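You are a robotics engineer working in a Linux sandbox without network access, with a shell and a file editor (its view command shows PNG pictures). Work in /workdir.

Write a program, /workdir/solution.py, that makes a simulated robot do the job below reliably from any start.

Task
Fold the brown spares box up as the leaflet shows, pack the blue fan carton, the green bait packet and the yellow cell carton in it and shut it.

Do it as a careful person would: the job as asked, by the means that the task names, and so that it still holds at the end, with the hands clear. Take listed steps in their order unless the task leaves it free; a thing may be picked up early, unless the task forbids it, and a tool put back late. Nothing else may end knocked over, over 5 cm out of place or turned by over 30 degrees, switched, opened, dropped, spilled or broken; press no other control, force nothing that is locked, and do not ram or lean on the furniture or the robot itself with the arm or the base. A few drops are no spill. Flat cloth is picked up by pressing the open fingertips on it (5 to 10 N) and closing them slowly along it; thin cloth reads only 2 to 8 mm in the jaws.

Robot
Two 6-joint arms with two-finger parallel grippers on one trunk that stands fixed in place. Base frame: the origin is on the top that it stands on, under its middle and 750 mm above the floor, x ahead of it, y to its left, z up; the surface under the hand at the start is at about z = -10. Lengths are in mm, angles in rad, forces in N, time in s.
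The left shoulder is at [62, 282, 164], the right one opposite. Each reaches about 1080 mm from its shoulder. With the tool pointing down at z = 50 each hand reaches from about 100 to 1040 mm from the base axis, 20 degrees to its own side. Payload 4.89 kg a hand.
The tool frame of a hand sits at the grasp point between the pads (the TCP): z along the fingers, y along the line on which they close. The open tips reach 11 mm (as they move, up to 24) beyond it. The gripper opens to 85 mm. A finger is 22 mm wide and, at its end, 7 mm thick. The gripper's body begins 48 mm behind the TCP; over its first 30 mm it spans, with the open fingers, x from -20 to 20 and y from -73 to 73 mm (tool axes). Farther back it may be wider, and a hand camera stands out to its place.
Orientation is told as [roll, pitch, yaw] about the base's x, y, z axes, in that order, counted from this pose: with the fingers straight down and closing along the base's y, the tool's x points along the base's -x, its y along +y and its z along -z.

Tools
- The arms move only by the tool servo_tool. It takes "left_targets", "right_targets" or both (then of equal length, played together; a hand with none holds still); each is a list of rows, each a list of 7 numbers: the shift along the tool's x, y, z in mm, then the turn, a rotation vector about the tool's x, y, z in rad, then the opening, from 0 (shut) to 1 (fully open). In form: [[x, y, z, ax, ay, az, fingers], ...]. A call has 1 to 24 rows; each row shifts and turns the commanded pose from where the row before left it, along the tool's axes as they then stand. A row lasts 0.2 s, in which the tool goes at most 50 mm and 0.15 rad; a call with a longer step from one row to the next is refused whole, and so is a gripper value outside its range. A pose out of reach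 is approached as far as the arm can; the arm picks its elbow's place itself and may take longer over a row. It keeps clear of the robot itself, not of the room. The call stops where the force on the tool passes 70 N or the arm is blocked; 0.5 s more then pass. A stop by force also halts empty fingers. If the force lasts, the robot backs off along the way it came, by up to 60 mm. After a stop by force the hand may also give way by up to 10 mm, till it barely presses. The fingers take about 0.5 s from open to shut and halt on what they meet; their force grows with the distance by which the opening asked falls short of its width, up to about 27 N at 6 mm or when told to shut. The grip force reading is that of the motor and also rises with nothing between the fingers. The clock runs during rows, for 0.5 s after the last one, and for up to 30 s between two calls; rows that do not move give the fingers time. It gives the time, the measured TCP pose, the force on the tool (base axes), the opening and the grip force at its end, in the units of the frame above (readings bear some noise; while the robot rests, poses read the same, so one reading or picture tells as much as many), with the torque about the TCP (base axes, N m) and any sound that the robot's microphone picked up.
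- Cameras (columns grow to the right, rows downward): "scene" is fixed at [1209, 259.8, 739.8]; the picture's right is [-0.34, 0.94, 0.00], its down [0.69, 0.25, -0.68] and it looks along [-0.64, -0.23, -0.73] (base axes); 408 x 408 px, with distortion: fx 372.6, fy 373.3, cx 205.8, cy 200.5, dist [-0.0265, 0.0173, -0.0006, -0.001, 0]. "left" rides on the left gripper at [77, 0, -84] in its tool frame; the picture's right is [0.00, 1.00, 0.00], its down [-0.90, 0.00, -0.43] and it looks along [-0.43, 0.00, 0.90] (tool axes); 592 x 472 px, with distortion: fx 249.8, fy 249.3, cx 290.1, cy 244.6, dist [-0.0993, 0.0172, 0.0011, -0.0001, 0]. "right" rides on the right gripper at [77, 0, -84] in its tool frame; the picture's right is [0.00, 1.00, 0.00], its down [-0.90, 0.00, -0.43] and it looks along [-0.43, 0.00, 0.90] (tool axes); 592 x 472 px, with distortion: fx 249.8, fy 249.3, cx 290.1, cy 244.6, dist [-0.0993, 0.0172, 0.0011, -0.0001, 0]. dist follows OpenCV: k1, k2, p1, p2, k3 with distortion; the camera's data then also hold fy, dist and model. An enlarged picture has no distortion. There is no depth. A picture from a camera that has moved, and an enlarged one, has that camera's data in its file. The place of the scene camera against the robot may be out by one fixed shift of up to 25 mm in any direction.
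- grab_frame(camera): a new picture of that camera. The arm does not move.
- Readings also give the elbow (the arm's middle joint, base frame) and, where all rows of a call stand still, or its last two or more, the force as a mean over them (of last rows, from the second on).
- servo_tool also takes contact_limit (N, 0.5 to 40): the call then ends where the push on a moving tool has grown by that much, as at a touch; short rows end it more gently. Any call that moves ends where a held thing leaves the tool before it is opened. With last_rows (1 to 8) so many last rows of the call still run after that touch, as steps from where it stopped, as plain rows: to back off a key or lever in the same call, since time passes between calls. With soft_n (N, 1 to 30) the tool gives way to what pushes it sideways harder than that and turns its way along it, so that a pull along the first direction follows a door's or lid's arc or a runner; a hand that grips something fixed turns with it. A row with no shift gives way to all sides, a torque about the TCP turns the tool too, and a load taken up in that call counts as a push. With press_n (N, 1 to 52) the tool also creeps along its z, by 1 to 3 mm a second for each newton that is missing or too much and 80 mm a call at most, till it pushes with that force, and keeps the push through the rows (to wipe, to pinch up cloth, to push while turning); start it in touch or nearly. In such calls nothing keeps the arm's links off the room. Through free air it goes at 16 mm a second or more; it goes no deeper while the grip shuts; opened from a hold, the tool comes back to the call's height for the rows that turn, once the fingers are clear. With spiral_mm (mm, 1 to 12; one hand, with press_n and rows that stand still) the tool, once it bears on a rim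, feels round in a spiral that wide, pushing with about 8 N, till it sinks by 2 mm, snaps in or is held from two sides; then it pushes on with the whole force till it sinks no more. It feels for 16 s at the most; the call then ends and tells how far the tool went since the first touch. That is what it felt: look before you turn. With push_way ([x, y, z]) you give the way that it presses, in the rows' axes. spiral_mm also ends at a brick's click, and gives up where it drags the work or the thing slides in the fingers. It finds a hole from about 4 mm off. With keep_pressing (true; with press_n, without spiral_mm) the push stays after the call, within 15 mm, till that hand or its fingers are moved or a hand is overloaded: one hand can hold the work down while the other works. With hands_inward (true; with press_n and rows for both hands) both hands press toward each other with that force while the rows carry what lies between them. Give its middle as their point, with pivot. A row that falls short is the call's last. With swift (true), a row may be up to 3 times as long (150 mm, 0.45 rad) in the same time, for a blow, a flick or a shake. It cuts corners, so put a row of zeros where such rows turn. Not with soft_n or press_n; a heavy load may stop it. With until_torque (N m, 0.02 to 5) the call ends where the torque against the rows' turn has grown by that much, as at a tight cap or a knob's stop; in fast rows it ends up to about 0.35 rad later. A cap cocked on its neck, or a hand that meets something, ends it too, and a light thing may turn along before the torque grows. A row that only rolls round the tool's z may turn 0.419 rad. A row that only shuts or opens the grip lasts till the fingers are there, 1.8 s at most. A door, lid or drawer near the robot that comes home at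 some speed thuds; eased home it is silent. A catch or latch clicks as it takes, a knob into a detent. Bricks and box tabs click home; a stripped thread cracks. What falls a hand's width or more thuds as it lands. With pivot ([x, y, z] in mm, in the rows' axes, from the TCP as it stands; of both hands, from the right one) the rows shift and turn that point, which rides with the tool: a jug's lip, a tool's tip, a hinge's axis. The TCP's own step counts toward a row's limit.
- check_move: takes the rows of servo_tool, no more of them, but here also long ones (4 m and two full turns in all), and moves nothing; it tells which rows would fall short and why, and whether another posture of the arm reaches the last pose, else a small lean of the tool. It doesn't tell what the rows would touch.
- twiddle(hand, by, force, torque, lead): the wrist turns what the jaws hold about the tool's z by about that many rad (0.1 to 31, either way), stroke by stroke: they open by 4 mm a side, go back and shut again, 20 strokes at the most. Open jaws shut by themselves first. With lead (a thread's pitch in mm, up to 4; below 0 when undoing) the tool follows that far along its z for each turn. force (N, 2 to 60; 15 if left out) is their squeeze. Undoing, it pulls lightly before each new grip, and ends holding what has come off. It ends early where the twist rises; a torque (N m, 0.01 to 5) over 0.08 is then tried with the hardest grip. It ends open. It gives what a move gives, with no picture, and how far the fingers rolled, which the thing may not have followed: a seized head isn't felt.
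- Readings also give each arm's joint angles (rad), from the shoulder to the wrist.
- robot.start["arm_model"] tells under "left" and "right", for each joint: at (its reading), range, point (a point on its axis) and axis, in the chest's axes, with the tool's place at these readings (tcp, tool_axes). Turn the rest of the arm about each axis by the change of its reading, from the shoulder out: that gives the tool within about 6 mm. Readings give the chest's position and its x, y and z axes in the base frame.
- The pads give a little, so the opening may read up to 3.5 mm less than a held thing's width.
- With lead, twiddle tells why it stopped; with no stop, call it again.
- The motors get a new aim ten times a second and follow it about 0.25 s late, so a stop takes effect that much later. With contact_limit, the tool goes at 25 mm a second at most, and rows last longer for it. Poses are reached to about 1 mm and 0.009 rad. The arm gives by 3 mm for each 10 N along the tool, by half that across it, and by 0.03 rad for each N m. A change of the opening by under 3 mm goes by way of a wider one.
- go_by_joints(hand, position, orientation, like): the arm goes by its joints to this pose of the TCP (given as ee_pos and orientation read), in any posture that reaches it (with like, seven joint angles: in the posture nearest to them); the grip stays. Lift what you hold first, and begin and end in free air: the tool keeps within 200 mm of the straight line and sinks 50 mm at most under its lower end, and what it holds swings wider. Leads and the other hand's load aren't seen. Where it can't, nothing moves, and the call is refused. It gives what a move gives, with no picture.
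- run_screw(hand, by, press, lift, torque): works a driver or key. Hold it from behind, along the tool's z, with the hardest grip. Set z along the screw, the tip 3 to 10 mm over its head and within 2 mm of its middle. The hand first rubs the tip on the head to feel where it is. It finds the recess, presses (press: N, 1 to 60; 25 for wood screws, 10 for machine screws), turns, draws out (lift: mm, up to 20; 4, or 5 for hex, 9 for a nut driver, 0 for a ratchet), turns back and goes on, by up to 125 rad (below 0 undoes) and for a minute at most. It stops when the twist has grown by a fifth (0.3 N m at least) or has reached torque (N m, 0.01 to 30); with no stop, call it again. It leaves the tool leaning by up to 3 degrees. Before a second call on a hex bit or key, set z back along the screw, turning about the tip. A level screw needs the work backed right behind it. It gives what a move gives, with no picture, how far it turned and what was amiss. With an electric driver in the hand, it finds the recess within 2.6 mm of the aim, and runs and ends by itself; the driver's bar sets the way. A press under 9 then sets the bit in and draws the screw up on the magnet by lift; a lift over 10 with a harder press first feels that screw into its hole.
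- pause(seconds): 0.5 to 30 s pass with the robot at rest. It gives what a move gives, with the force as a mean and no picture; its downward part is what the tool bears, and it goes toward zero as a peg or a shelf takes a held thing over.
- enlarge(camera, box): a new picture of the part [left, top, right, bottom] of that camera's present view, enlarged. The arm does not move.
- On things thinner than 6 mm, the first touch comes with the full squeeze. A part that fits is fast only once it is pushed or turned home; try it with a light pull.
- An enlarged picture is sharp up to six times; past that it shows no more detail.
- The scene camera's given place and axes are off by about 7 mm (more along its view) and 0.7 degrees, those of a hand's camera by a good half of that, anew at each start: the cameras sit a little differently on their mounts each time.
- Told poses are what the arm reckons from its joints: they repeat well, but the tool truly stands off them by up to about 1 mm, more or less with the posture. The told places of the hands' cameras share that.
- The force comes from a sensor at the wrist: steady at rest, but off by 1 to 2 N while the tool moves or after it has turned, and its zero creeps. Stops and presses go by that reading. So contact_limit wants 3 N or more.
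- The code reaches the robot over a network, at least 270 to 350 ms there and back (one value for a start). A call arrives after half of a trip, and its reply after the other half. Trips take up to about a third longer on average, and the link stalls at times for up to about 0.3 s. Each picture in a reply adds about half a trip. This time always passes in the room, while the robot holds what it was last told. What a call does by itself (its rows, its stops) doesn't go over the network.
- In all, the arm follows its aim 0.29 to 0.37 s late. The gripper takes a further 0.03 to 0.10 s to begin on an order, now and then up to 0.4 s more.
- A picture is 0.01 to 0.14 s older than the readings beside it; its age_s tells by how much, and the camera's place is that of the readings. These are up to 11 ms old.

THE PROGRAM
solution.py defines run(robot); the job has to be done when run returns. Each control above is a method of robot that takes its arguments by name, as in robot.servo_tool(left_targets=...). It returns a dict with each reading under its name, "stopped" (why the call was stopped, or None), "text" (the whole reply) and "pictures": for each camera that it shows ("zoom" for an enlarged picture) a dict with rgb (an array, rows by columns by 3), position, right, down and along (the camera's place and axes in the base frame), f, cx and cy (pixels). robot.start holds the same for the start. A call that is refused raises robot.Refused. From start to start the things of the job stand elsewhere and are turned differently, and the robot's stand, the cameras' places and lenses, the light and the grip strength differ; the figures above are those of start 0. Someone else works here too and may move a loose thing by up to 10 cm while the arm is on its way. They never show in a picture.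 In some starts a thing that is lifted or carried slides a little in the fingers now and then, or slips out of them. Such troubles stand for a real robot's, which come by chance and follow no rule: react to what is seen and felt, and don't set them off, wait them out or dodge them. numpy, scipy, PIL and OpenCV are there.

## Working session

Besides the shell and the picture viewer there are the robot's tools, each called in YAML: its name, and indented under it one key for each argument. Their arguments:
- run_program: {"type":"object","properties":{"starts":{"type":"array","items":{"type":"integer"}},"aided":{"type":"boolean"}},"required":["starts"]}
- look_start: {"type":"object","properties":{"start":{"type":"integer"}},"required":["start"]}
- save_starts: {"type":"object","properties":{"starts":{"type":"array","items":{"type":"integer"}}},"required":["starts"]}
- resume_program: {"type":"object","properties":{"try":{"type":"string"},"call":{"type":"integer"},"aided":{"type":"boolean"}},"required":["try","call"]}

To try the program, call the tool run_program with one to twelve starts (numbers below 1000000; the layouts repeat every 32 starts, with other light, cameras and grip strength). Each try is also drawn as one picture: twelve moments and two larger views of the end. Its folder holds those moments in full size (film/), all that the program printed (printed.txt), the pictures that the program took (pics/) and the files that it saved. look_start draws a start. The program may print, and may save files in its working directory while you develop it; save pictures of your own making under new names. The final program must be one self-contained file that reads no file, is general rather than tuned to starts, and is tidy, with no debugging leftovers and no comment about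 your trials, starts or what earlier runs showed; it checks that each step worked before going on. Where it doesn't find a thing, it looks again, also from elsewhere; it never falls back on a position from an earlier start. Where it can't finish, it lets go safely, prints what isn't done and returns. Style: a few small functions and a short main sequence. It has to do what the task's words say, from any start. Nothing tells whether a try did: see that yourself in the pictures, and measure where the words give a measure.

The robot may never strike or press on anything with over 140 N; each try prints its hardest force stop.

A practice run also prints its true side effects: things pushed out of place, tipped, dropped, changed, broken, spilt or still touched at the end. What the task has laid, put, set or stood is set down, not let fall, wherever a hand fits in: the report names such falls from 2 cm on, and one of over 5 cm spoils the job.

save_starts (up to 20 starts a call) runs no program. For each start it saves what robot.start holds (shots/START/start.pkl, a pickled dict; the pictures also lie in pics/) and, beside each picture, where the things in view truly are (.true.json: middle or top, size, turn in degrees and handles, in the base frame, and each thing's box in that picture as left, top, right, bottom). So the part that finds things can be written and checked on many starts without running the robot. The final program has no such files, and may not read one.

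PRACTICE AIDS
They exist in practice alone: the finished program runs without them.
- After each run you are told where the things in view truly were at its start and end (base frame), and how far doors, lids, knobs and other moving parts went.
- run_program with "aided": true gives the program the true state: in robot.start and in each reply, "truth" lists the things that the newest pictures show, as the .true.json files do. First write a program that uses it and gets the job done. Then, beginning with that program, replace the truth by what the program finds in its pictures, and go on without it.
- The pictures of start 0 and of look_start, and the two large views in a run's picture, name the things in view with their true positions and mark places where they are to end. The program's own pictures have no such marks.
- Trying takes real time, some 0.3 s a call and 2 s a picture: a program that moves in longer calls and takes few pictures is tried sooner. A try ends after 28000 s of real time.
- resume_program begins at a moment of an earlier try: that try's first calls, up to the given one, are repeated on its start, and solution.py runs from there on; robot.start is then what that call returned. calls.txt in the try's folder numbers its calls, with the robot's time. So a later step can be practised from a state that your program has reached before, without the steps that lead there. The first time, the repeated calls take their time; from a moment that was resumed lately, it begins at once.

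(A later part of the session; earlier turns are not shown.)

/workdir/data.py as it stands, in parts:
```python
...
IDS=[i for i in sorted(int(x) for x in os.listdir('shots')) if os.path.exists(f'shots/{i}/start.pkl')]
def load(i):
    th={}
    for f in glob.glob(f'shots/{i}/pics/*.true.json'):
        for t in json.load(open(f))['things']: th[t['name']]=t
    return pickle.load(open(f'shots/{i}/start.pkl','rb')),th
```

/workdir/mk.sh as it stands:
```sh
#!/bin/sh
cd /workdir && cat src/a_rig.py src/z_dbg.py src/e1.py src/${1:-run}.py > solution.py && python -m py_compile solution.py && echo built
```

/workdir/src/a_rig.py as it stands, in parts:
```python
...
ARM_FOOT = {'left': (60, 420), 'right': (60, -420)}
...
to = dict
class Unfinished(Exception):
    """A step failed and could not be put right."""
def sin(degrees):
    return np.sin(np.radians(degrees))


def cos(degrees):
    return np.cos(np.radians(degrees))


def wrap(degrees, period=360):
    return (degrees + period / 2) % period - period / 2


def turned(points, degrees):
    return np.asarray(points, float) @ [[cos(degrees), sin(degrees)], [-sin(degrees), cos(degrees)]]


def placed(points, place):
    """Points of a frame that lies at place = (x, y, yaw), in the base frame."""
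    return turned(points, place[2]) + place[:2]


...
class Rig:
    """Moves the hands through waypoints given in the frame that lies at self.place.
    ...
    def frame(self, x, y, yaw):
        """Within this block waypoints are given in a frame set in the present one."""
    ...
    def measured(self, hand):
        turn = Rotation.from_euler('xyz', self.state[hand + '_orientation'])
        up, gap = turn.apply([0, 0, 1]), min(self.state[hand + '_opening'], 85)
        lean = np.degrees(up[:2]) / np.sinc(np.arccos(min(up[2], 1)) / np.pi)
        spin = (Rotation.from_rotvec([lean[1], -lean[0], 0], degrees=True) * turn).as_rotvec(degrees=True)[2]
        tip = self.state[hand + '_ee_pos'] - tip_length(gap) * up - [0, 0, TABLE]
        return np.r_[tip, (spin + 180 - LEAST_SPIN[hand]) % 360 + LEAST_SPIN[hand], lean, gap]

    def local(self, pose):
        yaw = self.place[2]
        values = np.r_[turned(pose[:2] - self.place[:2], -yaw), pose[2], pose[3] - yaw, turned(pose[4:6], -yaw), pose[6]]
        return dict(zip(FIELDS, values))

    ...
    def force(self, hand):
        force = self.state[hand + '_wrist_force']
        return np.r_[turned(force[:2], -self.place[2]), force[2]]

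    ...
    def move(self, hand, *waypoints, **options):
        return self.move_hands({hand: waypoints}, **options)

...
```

View /workdir/view/leaf.png

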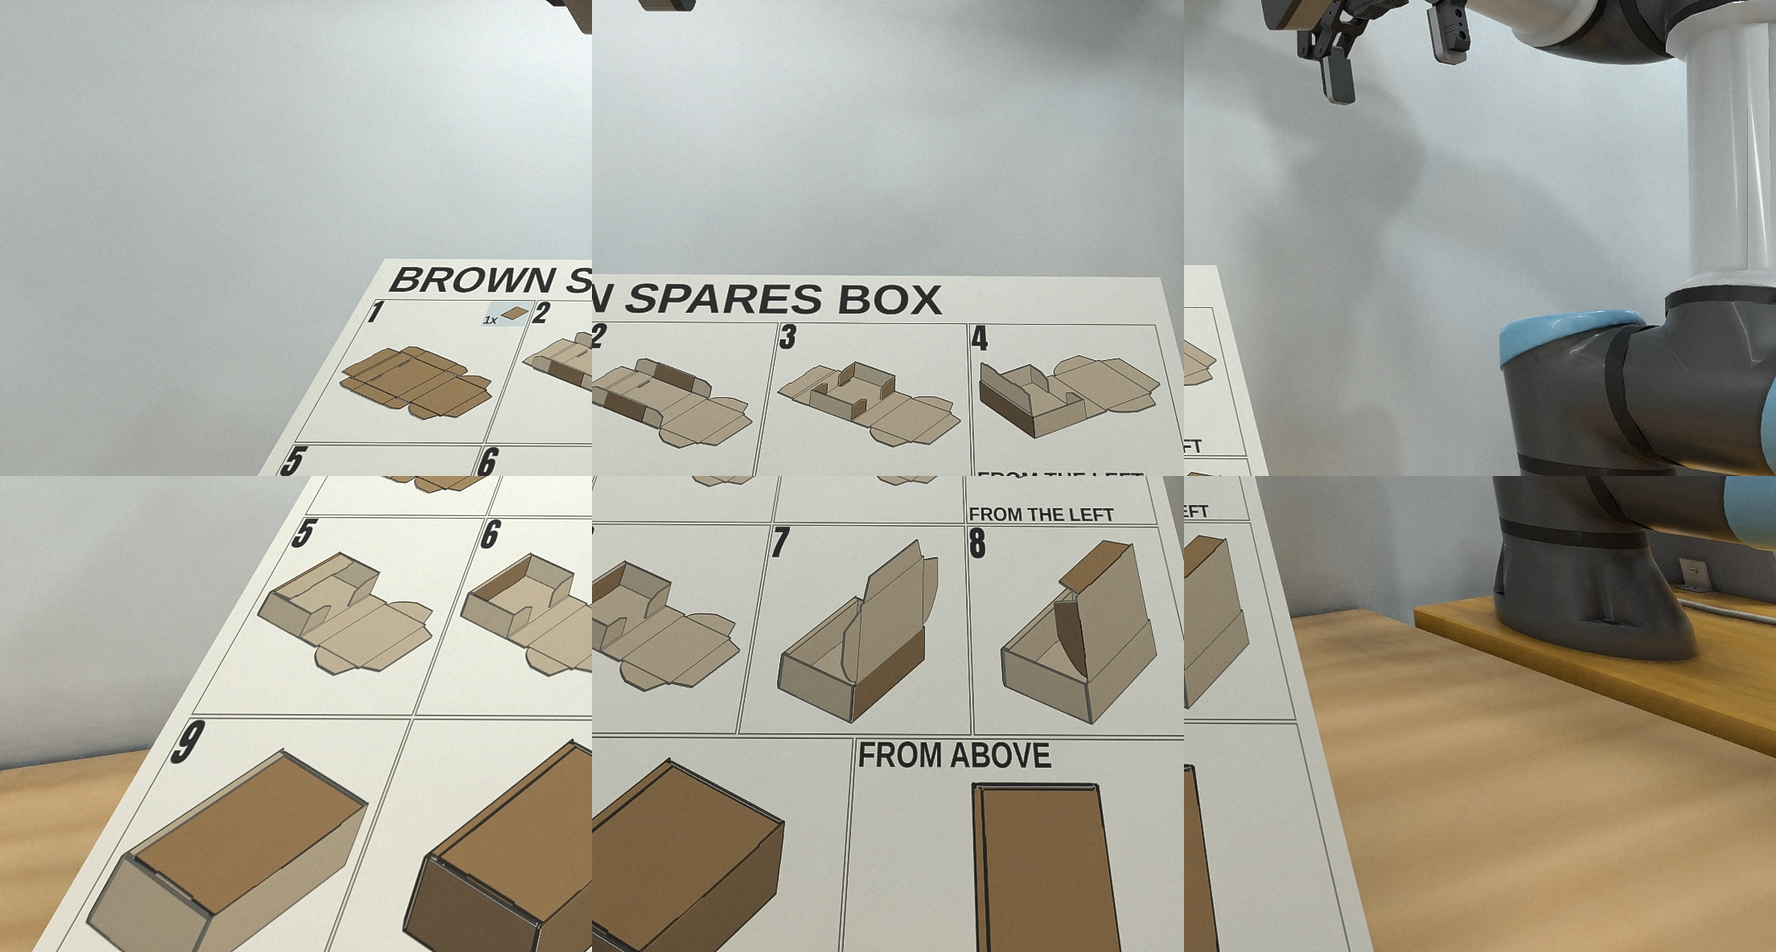

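View /workdir/view/lay.png

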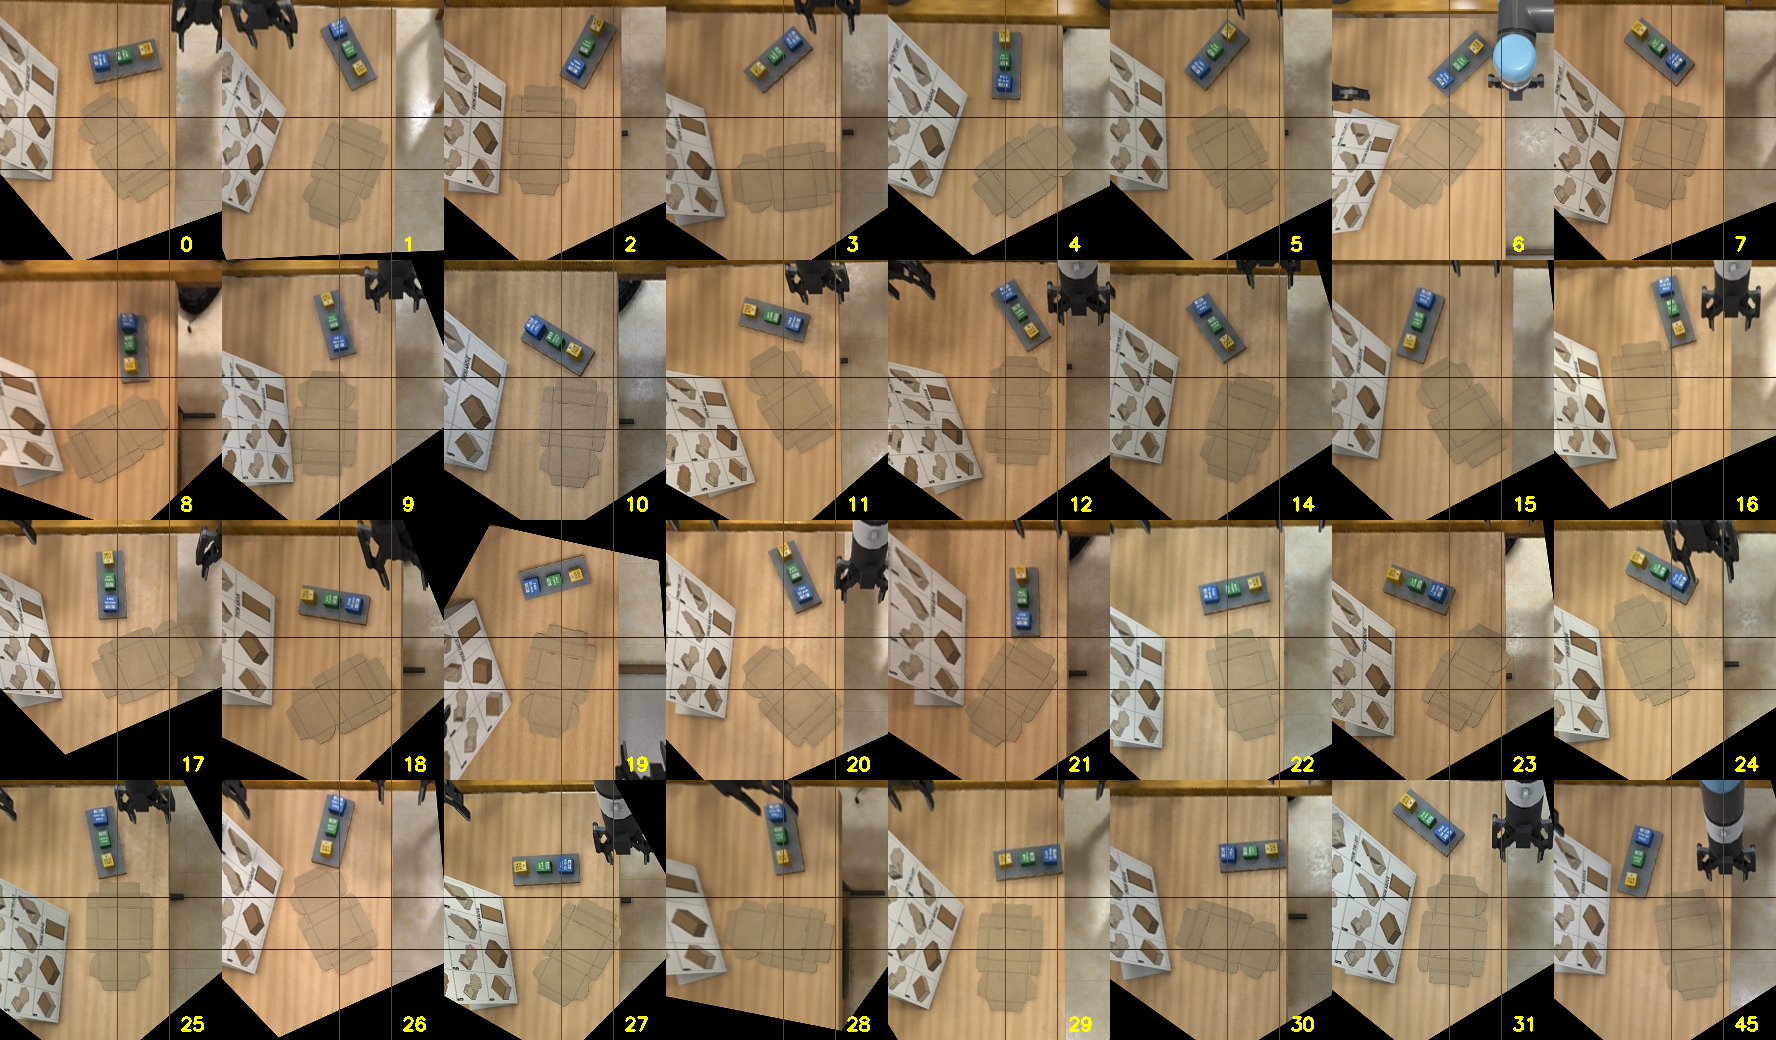

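```bash
cd /workdir && cat data.py vis.py tab.py; ls runs/044_start25 runs/044_start25/film; tail -40 runs/044_start25/printed.txt; cat shots/0/pics/*scene*.true.json | head -120
```

```text
import json,pickle,glob,os,numpy as np
IDS=[i for i in sorted(int(x) for x in os.listdir('shots')) if os.path.exists(f'shots/{i}/start.pkl')]
def load(i):
    th={}
    for f in glob.glob(f'shots/{i}/pics/*.true.json'):
        for t in json.load(open(f))['things']: th[t['name']]=t
    return pickle.load(open(f'shots/{i}/start.pkl','rb')),th
import numpy as np, cv2
def project(p,P):
    d=np.asarray(P,float)-p['position']
    z=d@p['along']; x=d@p['right']/z; y=d@p['down']/z
    if 'dist' in p:
        k1,k2,p1,p2,k3=p['dist']; r=x*x+y*y; f=1+k1*r+k2*r*r+k3*r**3
        x,y=x*f+2*p1*x*y+p2*(r+2*x*x), y*f+p1*(r+2*y*y)+2*p2*x*y
    uv=np.stack([p['f']*x+p['cx'],p.get('fy',p['f'])*y+p['cy']],-1)
    uv[z<=0]=-1e4
    return uv
def ortho(p,c,yaw,z,xr,yr,s):
    xs=np.arange(xr[0],xr[1],1/s); ys=np.arange(yr[0],yr[1],1/s)
    Y,X=np.meshgrid(ys,xs)
    P=np.stack([c[0]+np.cos(yaw)*X-np.sin(yaw)*Y,c[1]+np.sin(yaw)*X+np.cos(yaw)*Y,np.full_like(X,z)],-1)
    uv=project(p,P).astype(np.float32)
    return cv2.remap(p['rgb'],uv[...,0],uv[...,1],cv2.INTER_CUBIC)
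import json,pickle,glob,os
import numpy as np
from PIL import Image
ids=sorted(int(x) for x in os.listdir('shots'))
for i in ids:
    th={}
    for c in ['scene','right','left']:
        p=f'shots/{i}/pics/000_{c}.true.json'
        if not os.path.exists(p): continue
        for t in json.load(open(p))['things']: th[t['name']]=t
    if not th: continue
    s=pickle.load(open(f'shots/{i}/start.pkl','rb'))
    print(i,'L',s['left_ee_pos'],'R',s['right_ee_pos'],'cam',s['pictures']['scene']['position'],s['pictures']['scene']['rgb'].shape,s['pictures']['left']['rgb'].shape,s['pictures']['left']['f'])
    for n,t in th.items():
        if 'size' in t and 'centre' in t: print('    ',n,t['centre'],t['size'],t['yaw'])
runs/044_start25:
calls.txt
film
film.png
pics
printed.txt
solution.py

runs/044_start25/film:
00_274s.png
01_306s.png
02_326s.png
03_370s.png
04_398s.png
05_426s.png
06_427s.png
07_465s.png
08_475s.png
09_512s.png
10_559s.png
11_561s.png
8 over l(6.3 -0.2 26.9) g0 F(5 -0 -2) lf=102 | 720 19 -8 -20 0
9 rel l(61.2 -0.2 79.4) g0 F(0 1 -4) lf=52 | 720 19 -8 -20 0
15 grip r(0.4 -57.8 19.8) g10 F(-1 0 0) wt=82 iw=99 | 718 19 -8 -20 0
16 carry r(-0.4 -58.4 19.7) g10 F(-0 -1 1) wt=82 iw=99 | 719 130 -8 -20 0
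21 0 l(150.7 -0.2 -8.2) g0 F(2 0 -2) bw=-0? l=2 lf=52 llw=99 rlw=98 lbe=90? rbe=92 ls=90 | 719 130 -8 -20 0
22 15 l(146.0 -0.2 29.6) g0 F(2 -0 -3) bw=-0? l=8 lf=52 llw=99 rlw=98 lbe=90? rbe=92 ls=90 | 719 131 -7 -20 1
23 30 l(131.8 -0.1 63.7) g0 F(2 -0 -4) bw=-0? l=12 lf=52 llw=99 rlw=98 lbe=90? rbe=92 ls=90 | 719 131 -7 -20 1
24 45 l(109.4 -0.2 93.6) g0 F(2 -0 -4) bw=-0? l=12 lf=52 llw=99 rlw=98 lbe=90? rbe=92 ls=90 | 719 131 -7 -20 1
25 60 l(79.5 0.2 116.1) g0 F(2 0 -3) bw=-0? l=12 lf=52 llw=99 rlw=98 lbe=90? rbe=92 ls=90 | 719 131 -7 -20 1
26 75 l(45.2 0.1 130.8) g0 F(2 0 -3) bw=-0? l=11 lf=52 llw=99 rlw=98 lbe=90? rbe=92 ls=90 | 719 131 -7 -20 1
27 90 l(7.9 0.5 135.9) g0 F(2 -0 -3) bw=83 l=10 lf=52 llw=99 rlw=98 lbe=90? rbe=92? ls=90 | 719 131 -8 -20 1
28 100 l(-16.5 -0.0 133.4) g0 F(2 0 -2) bw=91 l=13 lf=52 llw=99 rlw=98 lbe=90? rbe=92? ls=90 | 719 130 -8 -20 1
30 rel l(207.7 -0.2 71.9) g0 F(1 0 -2) bw=47 l=1 lf=52 llw=99? rlw=98? lbe=90 rbe=92 ls=90 | 719 131 -8 -20 0
35 end l(0.3 269.2 71.9) g0 F(-0 1 -2) bw=47 fw=89 iw=97 l=1 lbe=90 lf=52 lfe=90 llw=99? ls=90 rbe=92 rlw=98 rs=90 wt=82 | 719 131 -8 -20 0
37 top r(0.3 -66.0 45.0) g0 F(0 -0 16) ls=90 fw=89 wt=82 iw=97 | 719 131 -8 -20 0
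42  l(0.5 190.2 50.0) g85 F(0 -0 -2) bw=47 l=1 lf=52 llw=99 rlw=98 lbe=90? rbe=92? fw=90 wt=82 | 719 131 -8 -20 0
43  l(0.1 149.9 75.2) g85 F(-0 1 -2) bw=62 l=2 lf=52 llw=99 rlw=98 lbe=90? rbe=92? fw=90 wt=82 | 719 131 -8 -20 0
44  l(0.4 110.2 85.3) g85 F(-0 0 -1) bw=78 l=3 lf=52 llw=99 rlw=98 lbe=90 rbe=92 fw=90 wt=82 | 719 131 -8 -20 0
45  l(-0.1 70.1 83.7) g85 F(-0 2 -1) bw=91 l=12 lf=52 llw=99 rlw=98 lbe=90 rbe=92 fw=90 wt=82 | 719 131 -7 -20 1
46  l(-0.3 36.4 71.3) g85 F(-0 4 -1) bw=91 l=39 lf=52 llw=99 rlw=98 lbe=91 rbe=92 fw=91 wt=82 | 719 131 -7 -20 2
47  l(0.6 34.1 63.0) g85 F(0 5 4) bw=91 l=48 lf=52 llw=99 rlw=98 lbe=92 rbe=92 fw=90 wt=82 | 719 131 -8 -20 0
48  l(0.5 31.9 56.7) g85 F(2 5 2) bw=91 l=56 lf=52 llw=99 rlw=98 lbe=92 rbe=92 fw=90 wt=82 | 719 131 -8 -20 0
50 free l(0.0 30.2 55.3) g85 F(-1 0 0) bw=91 l=55 lf=52 llw=99 rlw=98 lbe=92 rbe=92 fw=89 wt=82 | 718 126 -8 -20 0
51 tuck r(0.0 -79.7 79.7) g0 F(3 -3 -0) bw=90 l=55 lf=57 llw=99 rlw=98 lbe=91 rbe=92 fw=89 wt=82 | 718 126 -8 -20 0
52 tuck r(0.0 -73.4 68.1) g0 F(1 -3 1) bw=90 l=55 lf=78 llw=99 rlw=98 lbe=91 rbe=92 fw=89 wt=82 | 718 126 -8 -20 0
53 tuck r(-0.2 -66.6 57.6) g0 F(2 -1 0) bw=90 l=57 lf=93 llw=99 rlw=98 lbe=91 rbe=92 fw=89 wt=82 | 718 127 -8 -20 0
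54 tuck r(-0.3 -60.9 50.7) g0 F(2 -2 1) bw=90 l=58 lf=98 llw=99 rlw=98 lbe=91 rbe=92 fw=89 wt=82 | 719 129 -8 -20 0
55 (-2, 18, 40) l(-0.0 27.7 47.1) g85 F(-1 4 4) bw=91 l=66 lf=106 llw=99 rlw=98 lbe=91 rbe=92 fw=89 wt=82 | 719 129 -8 -20 0
55 tuck r(-0.1 -61.5 49.1) g0 F(2 -2 -0)  | 719 129 -8 -20 0
56 (-2, 16, 35) l(0.8 25.3 41.5) g85 F(-2 2 2) bw=91 l=74 lf=109 llw=99 rlw=98 lbe=91 rbe=92 fw=89 wt=82 | 719 128 -9 -20 0
56 tuck r(-0.2 -61.5 49.5) g0 F(3 -2 -2)  | 719 128 -9 -20 0
57 (-2, 16, 31) l(0.6 23.7 39.3) g85 F(1 4 4) bw=88 l=80 lf=106 llw=99 rlw=98 lbe=91 rbe=92 fw=89 wt=82 | 719 128 -8 -20 0
57 tuck r(-0.1 -61.6 49.2) g0 F(2 -3 -2)  | 719 128 -8 -20 0
  ! 58 ['stopped in row 4 (left hand): the held thing left the tool; the commanded pose is now the measured one']
60 (-2, 16, 25) l(0.6 21.4 35.0) g85 F(0 -1 0) bw=87 l=88 lf=90 llw=99 rlw=98 lbe=89 rbe=89 fw=89 wt=82 | 715 119 -8 -20 0
61 (-1, 13, 22) l(0.3 21.8 29.4) g85 F(-0 1 0) bw=87 l=94 lf=85 llw=98 rlw=98 lbe=89 rbe=89 fw=89 wt=82 | 715 119 -8 -20 0
62 (-1, 10, 20) l(0.3 21.4 27.7) g85 F(-0 1 6) bw=88 l=96 lf=84 llw=98 rlw=98 lbe=90 rbe=90 fw=89 wt=82 | 715 119 -8 -20 0
64 rel l(-0.1 33.1 40.4) g85 F(0 -0 -2) bw=88 l=96 lf=84 llw=98 rlw=98 lbe=89 rbe=89 fw=89 wt=82 | 715 120 -8 -20 0
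65 rel l(0.1 91.7 100.6) g85 F(0 -0 -2) bw=88 l=96 lf=84 llw=98 rlw=98 lbe=89 rbe=89 fw=89 wt=82 | 715 120 -8 -20 0
69 end l(0.1 103.4 100.6) g85 F(0 -0 -2) bw=88 fw=89 iw=97 l=96 lbe=89 lf=84 lfe=90 llw=98 ls=90 rbe=89 rlw=98 rs=90 wt=82 | 715 120 -8 -20 0
{"time_s": 0.0, "things": [{"name": "brown spares box", "centre": [769.0, 53.0, -8.0], "size": [163.0, 123.0, 3.0], "yaw": 124.0, "tilt": 0, "foot_top_z": [-10.0, -7.0], "box": [151, 238, 230, 295]}, {"name": "blue fan carton", "centre": [430.0, -56.0, 11.0], "size": [54.0, 54.0, 18.0], "yaw": 11.0, "tilt": 0, "foot_top_z": [2.0, 20.0], "box": [187, 150, 208, 168]}, {"name": "brown spares box inside", "top": [767.0, 52.0, -7.0], "size": [136.0, 86.0], "yaw": 124.0}, {"name": "green bait packet", "centre": [409.0, 27.0, 11.0], "size": [40.0, 56.0, 17.0], "yaw": 14.0, "tilt": 0, "foot_top_z": [2.0, 19.0], "box": [216, 154, 236, 168]}, {"name": "yellow cell carton", "centre": [389.0, 109.0, 12.0], "size": [38.0, 46.0, 20.0], "yaw": 17.0, "tilt": 0, "foot_top_z": [2.0, 22.0], "box": [247, 156, 264, 171]}, {"name": "brown spares box right side", "centre": [711.0, 140.0, -8.0], "moves": "turns", "axis": [0.83, 0.56, 0.0], "pivot": [723.0, 121.0, -8.0], "now": -0.0, "shut_open": [90.0, 0.0], "box": [216, 235, 249, 279]}, {"name": "brown spares box right front ear", "centre": [783.0, 188.0, -8.0], "handles": [[804.0, 197.0, -8.0]], "moves": "turns", "axis": [0.56, -0.83, 0.0], "pivot": [759.0, 173.0, -8.0], "now": -0.0, "shut_open": [90.0, 0.0], "box": [230, 274, 253, 302]}, {"name": "brown spares box right back ear", "centre": [641.0, 93.0, -8.0], "handles": [[628.0, 79.0, -8.0]], "moves": "turns", "axis": [-0.56, 0.83, 0.0], "pivot": [662.0, 108.0, -8.0], "now": 0.0, "shut_open": [90.0, 0.0], "box": [212, 220, 233, 238]}, {"name":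 "box leaflet", "centre": [647.0, -333.0, 123.0], "size": [420.0, 193.0, 265.0], "yaw": 177.0, "tilt": 0, "foot_top_z": [-10.0, 255.0], "box": [-4, 63, 145, 257]}, {"name": "brown spares box lid flap", "centre": [571.0, -79.0, -8.0], "handles": [[562.0, -85.0, -8.0]], "moves": "turns", "axis": [-0.56, 0.83, 0.0], "pivot": [586.0, -69.0, -8.0], "now": 0.0, "shut_open": [90.0, 0.0], "box": [147, 185, 198, 202]}, {"name": "brown spares box right lid wing", "centre": [579.0, 38.0, -8.0], "handles": [[563.0, 43.0, -8.0]], "moves": "turns", "axis": [0.83, 0.56, 0.0], "pivot": [590.0, 26.0, -8.0], "now": 0.0, "shut_open": [90.0, 0.0], "box": [201, 195, 219, 223]}, {"name": "brown spares box left lid wing", "centre": [683.0, -117.0, -8.0], "handles": [[681.0, -133.0, -8.0]], "moves": "turns", "axis": [-0.83, -0.56, 0.0], "pivot": [676.0, -102.0, -8.0], "now": 0.0, "shut_open": [90.0, 0.0], "box": [132, 205, 150, 233]}, {"name": "brown spares box lid", "centre": [633.0, -38.0, -8.0], "moves": "turns", "axis": [-0.56, 0.83, 0.0], "pivot": [680.0, -6.0, -8.0], "now": -0.0, "shut_open": [90.0, 0.0], "box": [144, 193, 210, 235]}, {"name": "brown spares box front wall", "centre": [839.0, 100.0, -8.0], "moves": "turns", "axis": [0.56, -0.83, 0.0], "pivot": [820.0, 88.0, -8.0], "now": -0.0, "shut_open": [90.0, 0.0], "box": [159, 279, 236, 314]}, {"name": "brown spares box back wall", "centre": [699.0, 6.0, -8.0], "moves": "turns", "axis": [-0.56, 0.83, 0.0], "pivot": [718.0, 19.0, -8.0], "now": -0.0, "shut_open": [90.0, 0.0], "box": [149, 224, 216, 250]}, {"name": "brown spares box wall top", "centre": [860.0, 115.0, -8.0], "moves": "turns", "axis": [0.56, -0.83, 0.0], "pivot": [857.0, 113.0, -8.0], "now": -0.0, "shut_open": [90.0, 0.0], "box": [164, 297, 235, 315]}]}
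```

```bash
cd /workdir
cat > t1.py <<'E'
from data import *
np.set_printoptions(suppress=True,precision=0,linewidth=200)
def corners(t):
    a=np.radians(t['yaw']); R=np.array([[np.cos(a),np.sin(a)],[-np.sin(a),np.cos(a)]])
    return np.array([[1,1],[1,-1],[-1,-1],[-1,1]])*np.array(t['size'][:2])/2@R+t['centre'][:2]
for i in IDS:
    s,th=load(i); b=th['brown spares box']; bd=th.get('narrow parts board'); lf=th.get('box leaflet')
    it=[th.get(n) for n in('blue fan carton','green bait packet','yellow cell carton')]
    o=f"{i:2} box {b['centre'][0]:.0f} {b['centre'][1]:4.0f} {b['yaw']:4.0f} itemx {max(t['centre'][0] for t in it if t):.0f}"
    if bd: c=corners(bd); c=c[np.argsort(-c[:,0])]; o+=f" board {c[0]} {c[1]}"
    if lf: c=corners(lf); c=c[np.argsort(-c[:,1])]; o+=f" leaf {c[0]} {c[1]}"
    print(o,'L',np.array(s['left_ee_pos']),'R',np.array(s['right_ee_pos']))
E
python t1.py
```

```text
 0 box 769   53  124 itemx 430 leaf [ 442. -226.] [ 862. -248.] L [610. 294. 225.] R [ 532. -175.  318.]
 1 box 773   38 -112 itemx 440 board [506.  47.] [454. 145.] leaf [ 582. -201.] [ 976. -345.] L [641. 359. 247.] R [ 592. -176.  268.]
 2 box 644  -81  -94 itemx 436 board [503.  84.] [451. -14.] leaf [ 480. -218.] [ 899. -247.] L [495. 264. 278.] R [ 511. -230.  267.]
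 3 box 811   56 -172 itemx 424 leaf [ 967. -219.] [ 557. -306.] L [540. 248. 268.] R [ 596. -258.  243.]
 4 box 792   39   38 itemx 444 leaf [ 476. -145.] [ 876. -275.] L [574. 313. 332.] R [ 637. -280.  259.]
 5 box 719    1  -62 itemx 427 board [497. -78.] [ 425. -161.] leaf [ 873. -229.] [ 453. -236.] L [527. 192. 268.] R [ 559. -273.  333.]
 6 box 675  -28 -125 itemx 423 board [495.  -2.] [417. -80.] leaf [ 601. -182.] [ 993. -332.] L [495. 265. 276.] R [ 532. -178.  316.]
 7 box 696    4 -107 itemx 424 board [495.  35.] [410. 106.] leaf [ 603. -159.] [1017. -232.] L [512. 228. 225.] R [ 636. -315.  256.]
 8 box 839  -50   29 itemx 553 board [602.  14.] [594. 124.] leaf [ 951. -209.] [ 551. -339.] L [529. 186. 323.] R [ 534. -173.  330.]
 9 box 821  -67   87 itemx 465 leaf [1005. -186.] [ 586. -222.] L [574. 232. 316.] R [ 627. -401.  282.]
10 box 747   51  -95 itemx 516 board [586.  81.] [492. 138.] leaf [ 535. -193.] [ 945. -280.] L [637. 293. 315.] R [ 526. -196.  312.]
11 box 738   49  121 itemx 417 board [484.  80.] [ 408. -168.] leaf [1018. -115.] [ 618. -245.] L [517. 217. 264.] R [ 558. -298.  284.]
12 box 794   37   88 itemx 456 board [523.  71.] [463. 163.] leaf [1001.  -99.] [ 609. -249.] L [607. 289. 286.] R [ 545. -135.  287.]
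14 box 740   50 -108 itemx 465 board [533. -26.] [470.  64.] leaf [ 514. -202.] [ 929. -268.] L [528. 190. 309.] R [ 571. -241.  323.]
15 box 780   47  121 itemx 499 board [ 559. -122.] [ 523. -226.] leaf [ 504. -245.] [ 921. -296.] L [546. 128. 252.] R [ 528. -299.  291.]
16 box 631 -118  -84 itemx 440 leaf [ 928. -224.] [ 515. -304.] L [607. 203. 236.] R [ 576. -294.  290.]
17 box 696   58   23 itemx 469 board [517. -87.] [511.  23.] leaf [ 826. -228.] [ 416. -315.] L [598. 330. 294.] R [ 538. -160.  324.]
18 box 798   29 -151 itemx 473 leaf [ 426. -266.] [ 846. -273.] L [665. 310. 247.] R [ 644. -267.  271.]
19 box 726   -6 -102 itemx 398 leaf [ 854. -189.] [ 460. -333.] L [643. 237. 281.] R [ 618. -320.  226.]
20 box 850   48  134 itemx 441 leaf [ 487. -198.] [ 906. -234.] L [660. 258. 256.] R [ 544. -141.  324.]
21 box 775   29 -122 itemx 555 board [602.   9.] [598. 119.] leaf [ 446. -168.] [ 866. -175.] L [561. 219. 241.] R [ 566. -215.  308.]
22 box 738   60  -76 itemx 457 board [520. -89.] [466. 166.] leaf [ 610. -239.] [1030. -254.] L [571. 279. 322.] R [ 541. -147.  297.]
23 box 801   47   61 itemx 451 board [518. -12.] [ 425. -255.] leaf [ 571. -210.] [ 991. -217.] L [638. 270. 299.] R [ 520. -210.  296.]
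24 box 690  -40  113 itemx 407 leaf [ 988. -216.] [ 569. -252.] L [657. 252. 243.] R [ 484. -284.  256.]
25 box 703   31  -90 itemx 480 board [535. -47.] [514.  61.] leaf [ 665. -158.] [1083. -202.] L [560. 229. 315.] R [ 510. -235.  257.]
26 box 728    6  117 itemx 432 leaf [ 491. -202.] [ 897. -311.] L [549. 224. 274.] R [ 551. -224.  238.]
27 box 765   71 -118 itemx 490 board [ 548. -192.] [534.  68.] leaf [1007. -177.] [ 591. -236.] L [643. 290. 264.] R [ 531. -180.  271.]
28 box 765   37  171 itemx 474 board [527. -17.] [510.  92.] leaf [ 901. -207.] [ 498. -323.] L [521. 210. 241.] R [ 630. -175.  252.]
29 box 783    5  -94 itemx 479 board [538. -45.] [511. 214.] leaf [ 634. -169.] [1031. -306.] L [556. 230. 285.] R [ 513. -226.  227.]
30 box 750  -50  -17 itemx 437 board [495. -41.] [477. 219.] leaf [ 885. -233.] [ 472. -313.] L [519. 311. 299.] R [ 649. -276.  285.]
31 box 796   11   85 itemx 403 leaf [ 538. -125.] [ 951. -205.] L [666. 263. 230.] R [ 560. -221.  330.]
45 box 740   63  -81 itemx 560 board [ 616. -108.] [ 590. -215.] leaf [ 490. -237.] [ 910. -259.] L [684. 214. 231.] R [ 579. -280.  242.]
```

```bash
cd /workdir && mkdir -p old && cp src/*.py old/ && cat > src/z_dbg.py <<'E'


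import pickle
np.set_printoptions(suppress=True,precision=1,linewidth=200)
LOG=open('log.txt','w'); SHOTS=[]
def log(*a): print(*a,file=LOG,flush=True)
class Spy:
    def __init__(s,robot): s.r=robot; s.start=robot.start; s.Refused=robot.Refused; s.T={}; s.t=robot.start.get('time',0); s.n=0; s.take(robot.start)
    def take(s,r):
        s.t=r.get('time',s.t)
        for t in r.get('truth') or []: s.T[t['name'].replace('brown spares box','').strip()]=dict(t,time=s.t)
    def __getattr__(s,n):
        def f(**kw):
            r=getattr(s.r,n)(**kw); s.n+=1; s.take(r)
            if n in('servo_tool','pause'):
                odd=[l[:150] for l in r['text'].split('\n') if not l.startswith(('time','left_','right_','chest','left joints','right joints','stops so'))]
                if odd: log('  !',s.n,odd)
                if STRICT and 'contact_limit' not in kw and 'left the tool' not in r['text'] and (r['stopped'] or 'out of reach' in r['text']): raise Unfinished('stop '+str(odd))
            return r
        return f
def short(n): return ''.join(w[0] for w in n.split())
def show(g,tag,h,names=''):
    T=g.robot.T; p=g.pose(h); A={short(n):t for n,t in T.items() if 'now' in t}
    a=' '.join(f"{n}={A[n]['now']:.0f}"+('' if A[n]['time']==g.robot.t else '?') for n in (sorted(A) if names=='all' else names.split()) if n in A)
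    b=T.get('')
    log(f"{g.robot.n} {tag} {h[0]}({p['x']:.1f} {p['y']:.1f} {p['z']:.1f}) g{p['gap']:.0f} F({' '.join('%.0f'%f for f in g.force(h))})",a,*(('|',*map(int,b['centre']),int(b['yaw']),b['tilt']) if b else ()))
def shot(rig,tag):
    rig.robot.grab_frame(camera='scene')
    p=rig.robot.grab_frame(camera='left')['pictures']['left']
    SHOTS.append((tag,p,dict(rig.robot.T),rig.robot.t))
    return p
def true_place(g,name=''):
    b=g.robot.T[name]; return np.array([*b['centre'][:2],b['yaw']])
STRICT=True
def run(robot):
    rig = Rig(Spy(robot))
    try: main(rig)
    except Unfinished as e: print('UNFINISHED', rig.robot.n, e); log('UNFINISHED', e)
    finally:
        show(rig,'END','left','all'); pickle.dump(SHOTS,open('shots.pkl','wb'))
def rehold(rig, hand):
    a=rig.aim[hand]; out=a[:2]-ARM_FOOT[hand]; a[:2]-=.2*24*out/np.linalg.norm(out); a[2]-=23.3; a[6]=0
def resync(rig):
    rig.robot.pause(seconds=.5)
    for h in rig.aim:
        if np.linalg.norm(rig.state[h+'_wrist_force'])<5: rig.aim[h][:6]=rig.measured(h)[:6]
E
cat > src/e1.py <<'E'


ITEMS = {'blue fan carton': (54, 54, 18), 'green bait packet': (40, 56, 17), 'yellow cell carton': (38, 46, 20)}
WORK_YAW = -20
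CORNERS = [(s * x, y) for s in (1, -1) for x, y in ((76, -158), (125, -115), (125, 109), (114, 199), (60, 256))]


def in_room(rig, hand, *waypoints):
    keep, rig.place = rig.place, np.zeros(3)
    rig.move(hand, *waypoints)
    rig.place = keep


def park_right(rig):
    in_room(rig, 'right', to(z=max(200, rig.aim['right'][2])), to(x=480, y=-100, z=340, spin=180, lean_x=0, lean_y=0))


def hover(rig, x, y, height=330, azimuth=0):
    """Sets the left camera over a point of the table, looking straight down."""
    u, v = turned((23, 0), azimuth)
    lean_x, lean_y = turned((-25, 0), azimuth)
    in_room(rig, 'left', to(z=max(rig.aim['left'][2], min(height - 130, 150))),
            to(x=x - u, y=y - v, z=height - 130, spin=azimuth, lean_x=lean_x, lean_y=lean_y))


def look(rig, tag, at=None, **kw):
    if at is not None:
        hover(rig, *placed(at, rig.place), **kw)
    shot(rig, tag)
    rig.place = true_place(rig); show(rig, 'LOOK ' + tag, 'left', 'all' if tag not in('flat',) else '')


def berth(yaw, limit):
    out = (yaw - WORK_YAW) % 180 + WORK_YAW
    x = np.clip(limit - turned(CORNERS, yaw)[:, 0].min(), 730, min(785 + out, 840))
    return np.array([x, 65 + 69 * abs(cos(yaw)), yaw])


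def press(rig, hand, depth):
    """Bears on the card under the shut fingers; the arm yields outward, so the aim is drawn in."""
    pose = rig.local(rig.aim[hand])
    out = turned(rig.aim[hand][:2] - ARM_FOOT[hand], -rig.place[2])
    x, y = (pose['x'], pose['y']) - 0.2 * depth * out / np.linalg.norm(out)
    touch = 3 + 11 * sin(np.hypot(pose['lean_x'], pose['lean_y']))
    rig.move(hand, to(z=touch + 8))
    rig.move(hand, to(z=touch), to(x=x, y=y, z=touch - depth), step=4, rest=1)


def drag(rig, goal):
    dx, dy = (goal - rig.place)[:2] / 0.85
    with rig.frame(0, 20, -rig.place[2]):
        rig.move('left', to(x=0, y=0, z=80, spin=0, lean_x=-10, lean_y=0, gap=0))
        press(rig, 'left', 8)
        rig.move('left', to(x=0.6 * max(dx, 0), y=0.3 * dy), to(x=dx, y=dy), step=10, rest=1)
        show(rig, 'dragged', 'left')


def hold(rig, hand, x, y, azimuth, lean=25):
    rig.move(hand, to(x=x, y=y, z=110, spin=azimuth, lean_x=lean * cos(azimuth), lean_y=lean * sin(azimuth), gap=0))
    press(rig, hand, 24)
    show(rig, 'hold', hand)


def lift_edge(rig, hand, length, spin, n='', rise=1, bite=5.5, top=45):
    """In a frame with its y on the crease and its x along the panel: catches the free edge and swings it up."""
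    rig.move(hand, to(x=length + 20, y=0, z=75, spin=spin, lean_x=0, lean_y=0, gap=0), to(z=8))
    rig.move(hand, to(z=-2), to(x=length + 11 - 3.5, z=-4), step=3, rest=1); show(rig, 'edge', hand, n)
    z = -1
    crease = rig.pose(hand)['x'] - length
    reach = length - bite
    arc = lambda a: to(x=crease + reach * cos(a), z=z + rise * reach * sin(a))
    rig.move(hand, *[arc(a) for a in np.arange(-170 / length, top, 150 / length)]); show(rig, 'top', hand, n)
    return crease


def fold_side(rig, s, y=10):
    n = 'ls' if s < 0 else 'rs'
    with rig.frame(s * 81.5, y, 90 - 90 * s):
        c = lift_edge(rig, 'left', 45, min((0, 180), key=lambda a: abs(wrap(a + rig.place[2] - 110))), n)
        rig.move('left', *[to(x=c + u, z=z) for u, z in ((22, 36), (0, 36), (-14, 35), (-27, 29), (-35, 17))], step=5)
        rig.robot.pause(seconds=8); show(rig, 'over', 'left', n)
        rig.move('left', to(x=c - 10, z=40), to(x=c + 10, z=44), to(z=80), step=8); show(rig, 'rel', 'left', n)


def carry(rig, s, places):
    spin = min((90, 270), key=lambda a: abs(wrap(a + (places[0][2] + places[-1][2]) / 2 - 165)))
    grip = to(x=s * 81.5, y=0, z=14, spin=spin, lean_x=0, lean_y=0, gap=0)
    rig.move('left', to(grip, z=110, gap=45), to(z=14))
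    rig.move('left', to(grip, gap=24), to(gap=12), grip, rest=3); show(rig, 'grip', 'left', 'ls rs')
    for rig.place in places:
        rig.move('left', grip, step=15)
    show(rig, 'carry', 'left', 'ls rs')
    rig.move('left', to(gap=12), to(gap=24), to(gap=45), rest=3)
    rig.move('left', to(z=110))


def fold_ear(rig, hand, s, e, angle=140, lean=(-12, 4)):
    n = 'lr'[s > 0] + 'fb'[e > 0] + 'e'
    def finger(a, r=36):
        """Beside the ear when that is turned in by a."""
        off = 1.5 + 11 * abs(sin(a)) + 9 * abs(cos(a))
        return to(x=s * (82 - r * sin(a) + off * cos(a)), y=e * (58.3 + r * cos(a) + off * sin(a)))
    rig.move(hand, to(x=s * 116, y=e * 76, z=70, spin=90 * e, lean_x=lean[0] * s, lean_y=lean[1] * e, gap=0), to(z=7 + lean[1] / 5))
    rig.move(hand, *[finger(a) for a in np.linspace(-20, angle, 9)], step=8)
    rig.robot.pause(seconds=4); show(rig, 'ear', hand, n + ' ls rs')
    rig.move(hand, *[finger(a) for a in np.linspace(angle, 50, 5)], to(z=70), step=15); show(rig, 'rel', hand, n + ' ls rs')


def front(rig):
    N='fw wt iw ls rs lfe rfe'
    with rig.frame(0, -61.6, -90):
        c = lift_edge(rig, 'right', 93.4, 0, 'fw wt iw', rise=.88, top=40)
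        rig.move('right', to(x=c + 88, z=28), to(x=c + 98, z=13), to(z=2), step=6); show(rig, 'back', 'right', N)
        rig.robot.grab_frame(camera='right')
        for u, z in ((90, 2), (85, 14), (78, 26), (68, 34), (57, 39), (45, 42), (30, 53), (15, 59), (0, 62), (-15, 61), (-26, 57), (-31, 50), (-31, 43)):
            rig.move('right', to(x=c + u, z=z), step=4); show(rig, '', 'right', N)
    def jaws(outer, inner, z, lean=0):
        gap = (inner - outer) / cos(lean)
        return to(y=(outer + inner) / 2, z=z - gap / 2 * sin(lean), lean_y=-lean, gap=gap)
    for w in (to(spin=180), jaws(-56,-38,43), jaws(-84,-37,43), jaws(-84,-37,43,14), jaws(-63,-30,43,16), jaws(-63,-30,34,10), jaws(-63,-31,26,4), jaws(-63,-36,20),
              jaws(-63,-41,16), jaws(-63,-45,17), jaws(-63,-49,18), to(y=-58.3, z=19, gap=0), to(gap=14), to(gap=24), to(gap=35)):
        rig.move('right', w, step=3); show(rig, '', 'right', N)


def fold_flap(rig):
    n='lf'
    with rig.frame(0, 219.8, 90):
        c = lift_edge(rig, 'left', 36.2, 0, n, bite=6.5)
        rig.move('left', *[to(x=c + u, z=z) for u, z in ((18, 27), (0, 27), (-6, 27))], step=5, rest=4)
        show(rig, 'over', 'left', n)
        rig.move('left', to(x=c + 35, z=20), to(x=c + 50, z=80), step=8); show(rig, 'rel', 'left', n)


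def fold_wing(rig, s):
    n = 'lr'[s > 0] + 'lw'
    with rig.frame(77 * s, 178, 90 - 90 * s):
        c = lift_edge(rig, 'left', 37, min((0, 180), key=lambda a: abs(wrap(a + rig.place[2] - 110))), n, bite=6.5)
        rig.move('left', *[to(x=c + u, z=z) for u, z in ((18, 29), (0, 29), (-12, 28), (-24, 22), (-32, 14), (-36, 12))], step=5)
        rig.robot.pause(seconds=8); show(rig, 'over', 'left', n)
        rig.move('left', to(x=c - 10, z=32), to(x=c + 10, z=36), to(z=80), step=8); show(rig, 'rel', 'left', n)


FRONT_GRIP = to(x=0, y=-58.3, z=19, spin=180, lean_x=0, lean_y=0, gap=0)


def pinch_front(rig):
    rig.move('right', to(FRONT_GRIP, z=80, gap=35), to(z=19))
    rig.move('right', to(gap=24), to(gap=14), to(gap=0), rest=3); show(rig, 'grip', 'right', 'fw wt iw')


def carry_tray(rig, place):
    rig.place = np.array(place, float)
    rig.move('right', FRONT_GRIP, step=15); show(rig, 'carry', 'right', 'fw wt iw')


def let_go(rig, hand):
    rig.move(hand, to(gap=14), to(gap=24), to(gap=35), rest=3)
    rig.move(hand, to(z=110))


def raise_back(rig):
    N='bw l lf llw rlw lbe rbe ls'
    def corner(u, z, lean=45): return to(x=u + 11 * cos(lean), z=z - 11 * sin(lean), lean_x=lean)
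    with rig.frame(0, 61.6, 90):
        rig.move('left', to(corner(205, 70), y=0, spin=0, lean_y=0, gap=0), corner(195, -22), corner(150, -22))
        for a in (0, 15, 30, 45, 60, 75, 90, 100):
            rig.move('left', corner(143 * cos(a), 143 * sin(a)), step=10)
            if rig.force('left')[0] > 15: raise Unfinished('back wall')
        rig.robot.pause(seconds=8); show(rig, a, 'left', N)
        rig.move('left', *[corner(143 * cos(a), 143 * sin(a)) for a in (80, 60, 40)], corner(200, 80), to(z=200), step=15); show(rig, 'rel', 'left', N)


def pack(rig, name, x, y, spin, side):
    """side: which of the item's sizes lies between the jaws."""
    width = ITEMS[name][side]
    tray = rig.place
    rig.place = true_place(rig, name)
    hover(rig, *rig.place[:2], 230); shot(rig, name)
    rig.place = true_place(rig, name)
    turn = min((90 - 90 * side, 270 - 90 * side), key=lambda a: abs(wrap(a + rig.place[2] - 110)))
    rig.move('left', to(x=0, y=0, z=70, spin=turn, lean_x=0, lean_y=0, gap=width + 14), to(z=18))
    rig.move('left', to(gap=width - 10), rest=3); show(rig, 'item', 'left')
    rig.move('left', to(z=62))
    rig.place = tray
    rig.move('left', to(x=-140, y=0, spin=spin), to(x=x, y=y), to(z=20))
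    rig.move('left', to(z=8.5), step=4); show(rig, 'down', 'left')
    rig.move('left', to(gap=width + 5), rest=3); show(rig, 'open', 'left')
    rig.move('left', to(z=70), step=15)


def shut(rig):
    N='bw l lf llw rlw lbe rbe fw wt'
    def lower(u, z, lean): return to(y=61.6 + u - 42.5 * cos(lean), z=z + 42.5 * sin(lean), lean_y=lean)
    def upper(u, z, lean=55): return lower(u + 85 * cos(lean), z - 85 * sin(lean), lean)
    rig.move('left', to(upper(190, 220), x=0, spin=180, lean_x=0, gap=85), upper(190, 90))
    rig.move('right', to(x=0, y=-65, z=110, spin=270, lean_x=0, lean_y=-27, gap=0), to(z=53))
    rig.move('right', to(z=45), to(y=-67, z=36), step=4, rest=1); show(rig, 'top', 'right', 'ls fw wt iw')
    shot(rig, 'shutting'); rig.robot.grab_frame(camera='right')
    for w in (upper(105, 85), upper(65, 110), upper(25, 120), upper(-15, 118), lower(-1, 36, 55), lower(0, 28, 50), lower(1, 24, 46)):
        rig.move('left', w, step=10); show(rig, '', 'left', N)
    rig.robot.pause(seconds=8)
    rig.move('right', to(z=50), step=4)
    rig.move('right', to(y=-100, z=60), to(y=-95, z=80, lean_y=-5)); show(rig, 'free', 'left', N)
    for w in (to(y=-79, z=79), to(y=-73, z=68), to(y=-67, z=57), to(y=-62, z=50), to(z=43)):
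        rig.move('right', w, step=4); show(rig, 'tuck', 'right', N)
    for w in ((1, 18, 40), (1, 16, 35), (1, 16, 31), (1, 16, 27), (1, 16, 24)):
        rig.move('left', lower(*w), step=4); show(rig, w, 'left', N); show(rig, 'tuck', 'right')
    rig.move('right', to(z=56), to(y=-52), to(z=42), step=4); show(rig, 'press', 'right', N)
    rig.robot.pause(seconds=8)
    rig.move('left', lower(10, 22, 25), step=3); show(rig, 'rel', 'left', N)
    rig.move('left', lower(60, 70, 45), step=10); show(rig, 'rel', 'left', N)
    rig.move('right', to(z=56), step=4); show(rig, 'rel', 'right', N)
E
cat > src/run_full.py <<'E'


def main(rig):
    in_room(rig, 'right', to(z=340), to(x=380, y=-400))
    hover(rig, 420, 0, 380); shot(rig, 'items')
    limit = max(true_place(rig, name)[0] for name in ITEMS) + 70
    hover(rig, 740, 0, 420); look(rig, 'flat')
    drag(rig, berth(rig.place[2], limit))
    look(rig, 'flat', (0, 45))
    look(rig, 'flat', (0, 0), height=230, azimuth=60)
    in_room(rig, 'left', to(x=rig.place[0] - 60, z=180, spin=180, lean_x=0, lean_y=0)); look(rig, 'flat')
    in_room(rig, 'left', to(x=rig.place[0], y=rig.place[1], z=130, spin=270, lean_x=0, lean_y=15)); look(rig, 'flat')
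    for _ in range(2):
        if np.linalg.norm((berth(rig.place[2], limit) - rig.place)[:2]) > 15:
            drag(rig, berth(rig.place[2], limit)); look(rig, 'flat', (0, 45))
    out = (rig.place[2] - WORK_YAW) % 180 + WORK_YAW
    s = round(cos(out - rig.place[2]))
    az = (250 if out < 40 else max(215, out + 100)) - rig.place[2]
    hover(rig, *placed((s * 110, 0), rig.place))
    hold(rig, 'right', 42 * cos(az), 42 * sin(az), az)
    look(rig, 'held')
    fold_side(rig, s, -10 * sin(az))
    look(rig, 'side1', (s * 110, 0))
    park_right(rig)
    look(rig, 'side1', (0, 45))
    carry(rig, s, [berth(WORK_YAW + a, limit) for a in np.linspace(wrap(rig.place[2] - WORK_YAW), 0, 7)])
    look(rig, 'side1', (0, 100))
    hold(rig, 'right', 0, -42, 270)
    look(rig, 'side1')
    fold_side(rig, -s)
    look(rig, 'side2', (0, 100))
    for s in (1, -1): fold_ear(rig, 'left', s, 1)
    look(rig, 'backears', (0, 100))
    rig.move('right', to(z=110), to(y=-120, z=130, lean_y=0))
    look(rig, 'backears')
    hold(rig, 'left', 0, 32, 90, 30)
    look(rig, 'lhold')
    for s in (1, -1): fold_ear(rig, 'right', s, -1)
    look(rig, 'frontears')
    front(rig)
    look(rig, 'front')
    rig.move('left', to(z=110))
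    look(rig, 'tray', (0, 130))
    rig.move('right', to(FRONT_GRIP, gap=24), to(gap=14), to(gap=0), rest=3); show(rig, 'grip', 'right', 'fw wt iw')
    for s in (1, -1): fold_ear(rig, 'left', s, 1, 158, (0, 22))
    look(rig, 'tray', (0, 130))
    carry_tray(rig, (730, 20, WORK_YAW))
    let_go(rig, 'right')
    look(rig, 'tray', (0, 240))
    hold(rig, 'right', 0, 135, 270, 30)
    look(rig, 'lidheld')
    for s in (1, -1): fold_wing(rig, s)
    look(rig, 'wings', (0, 240))
    fold_flap(rig)
    look(rig, 'flap', (0, 240))
    rig.move('right', to(z=110))
    look(rig, 'flap')
    pinch_front(rig)
    carry_tray(rig, (730, 130, WORK_YAW))
    look(rig, 'flap')
    raise_back(rig)
    let_go(rig, 'right'); park_right(rig); in_room(rig, 'right', to(x=380, y=-400))
    look(rig, 'back', (0, 0), height=350)
    finish(rig)


def finish(rig):
    hover(rig, 420, 0, 380); shot(rig, 'items')
    for name, spot in zip(ITEMS, ((-38, 0, 180, 1), (29, 22, 90, 1), (31, -22, 90, 1))):
        pack(rig, name, *spot)
        look(rig, 'packed', (0, 0), height=300)
    for name in ITEMS:
        p = true_place(rig, name); log(name, turned(p[:2] - rig.place[:2], -rig.place[2]), p[2] - rig.place[2], rig.robot.T[name]['foot_top_z'])
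    shut(rig)
    park_right(rig)
    look(rig, 'shut', (0, 0), height=300)
    rig.robot.pause(seconds=30)
E
./mk.sh run_full
```

```text
built
```

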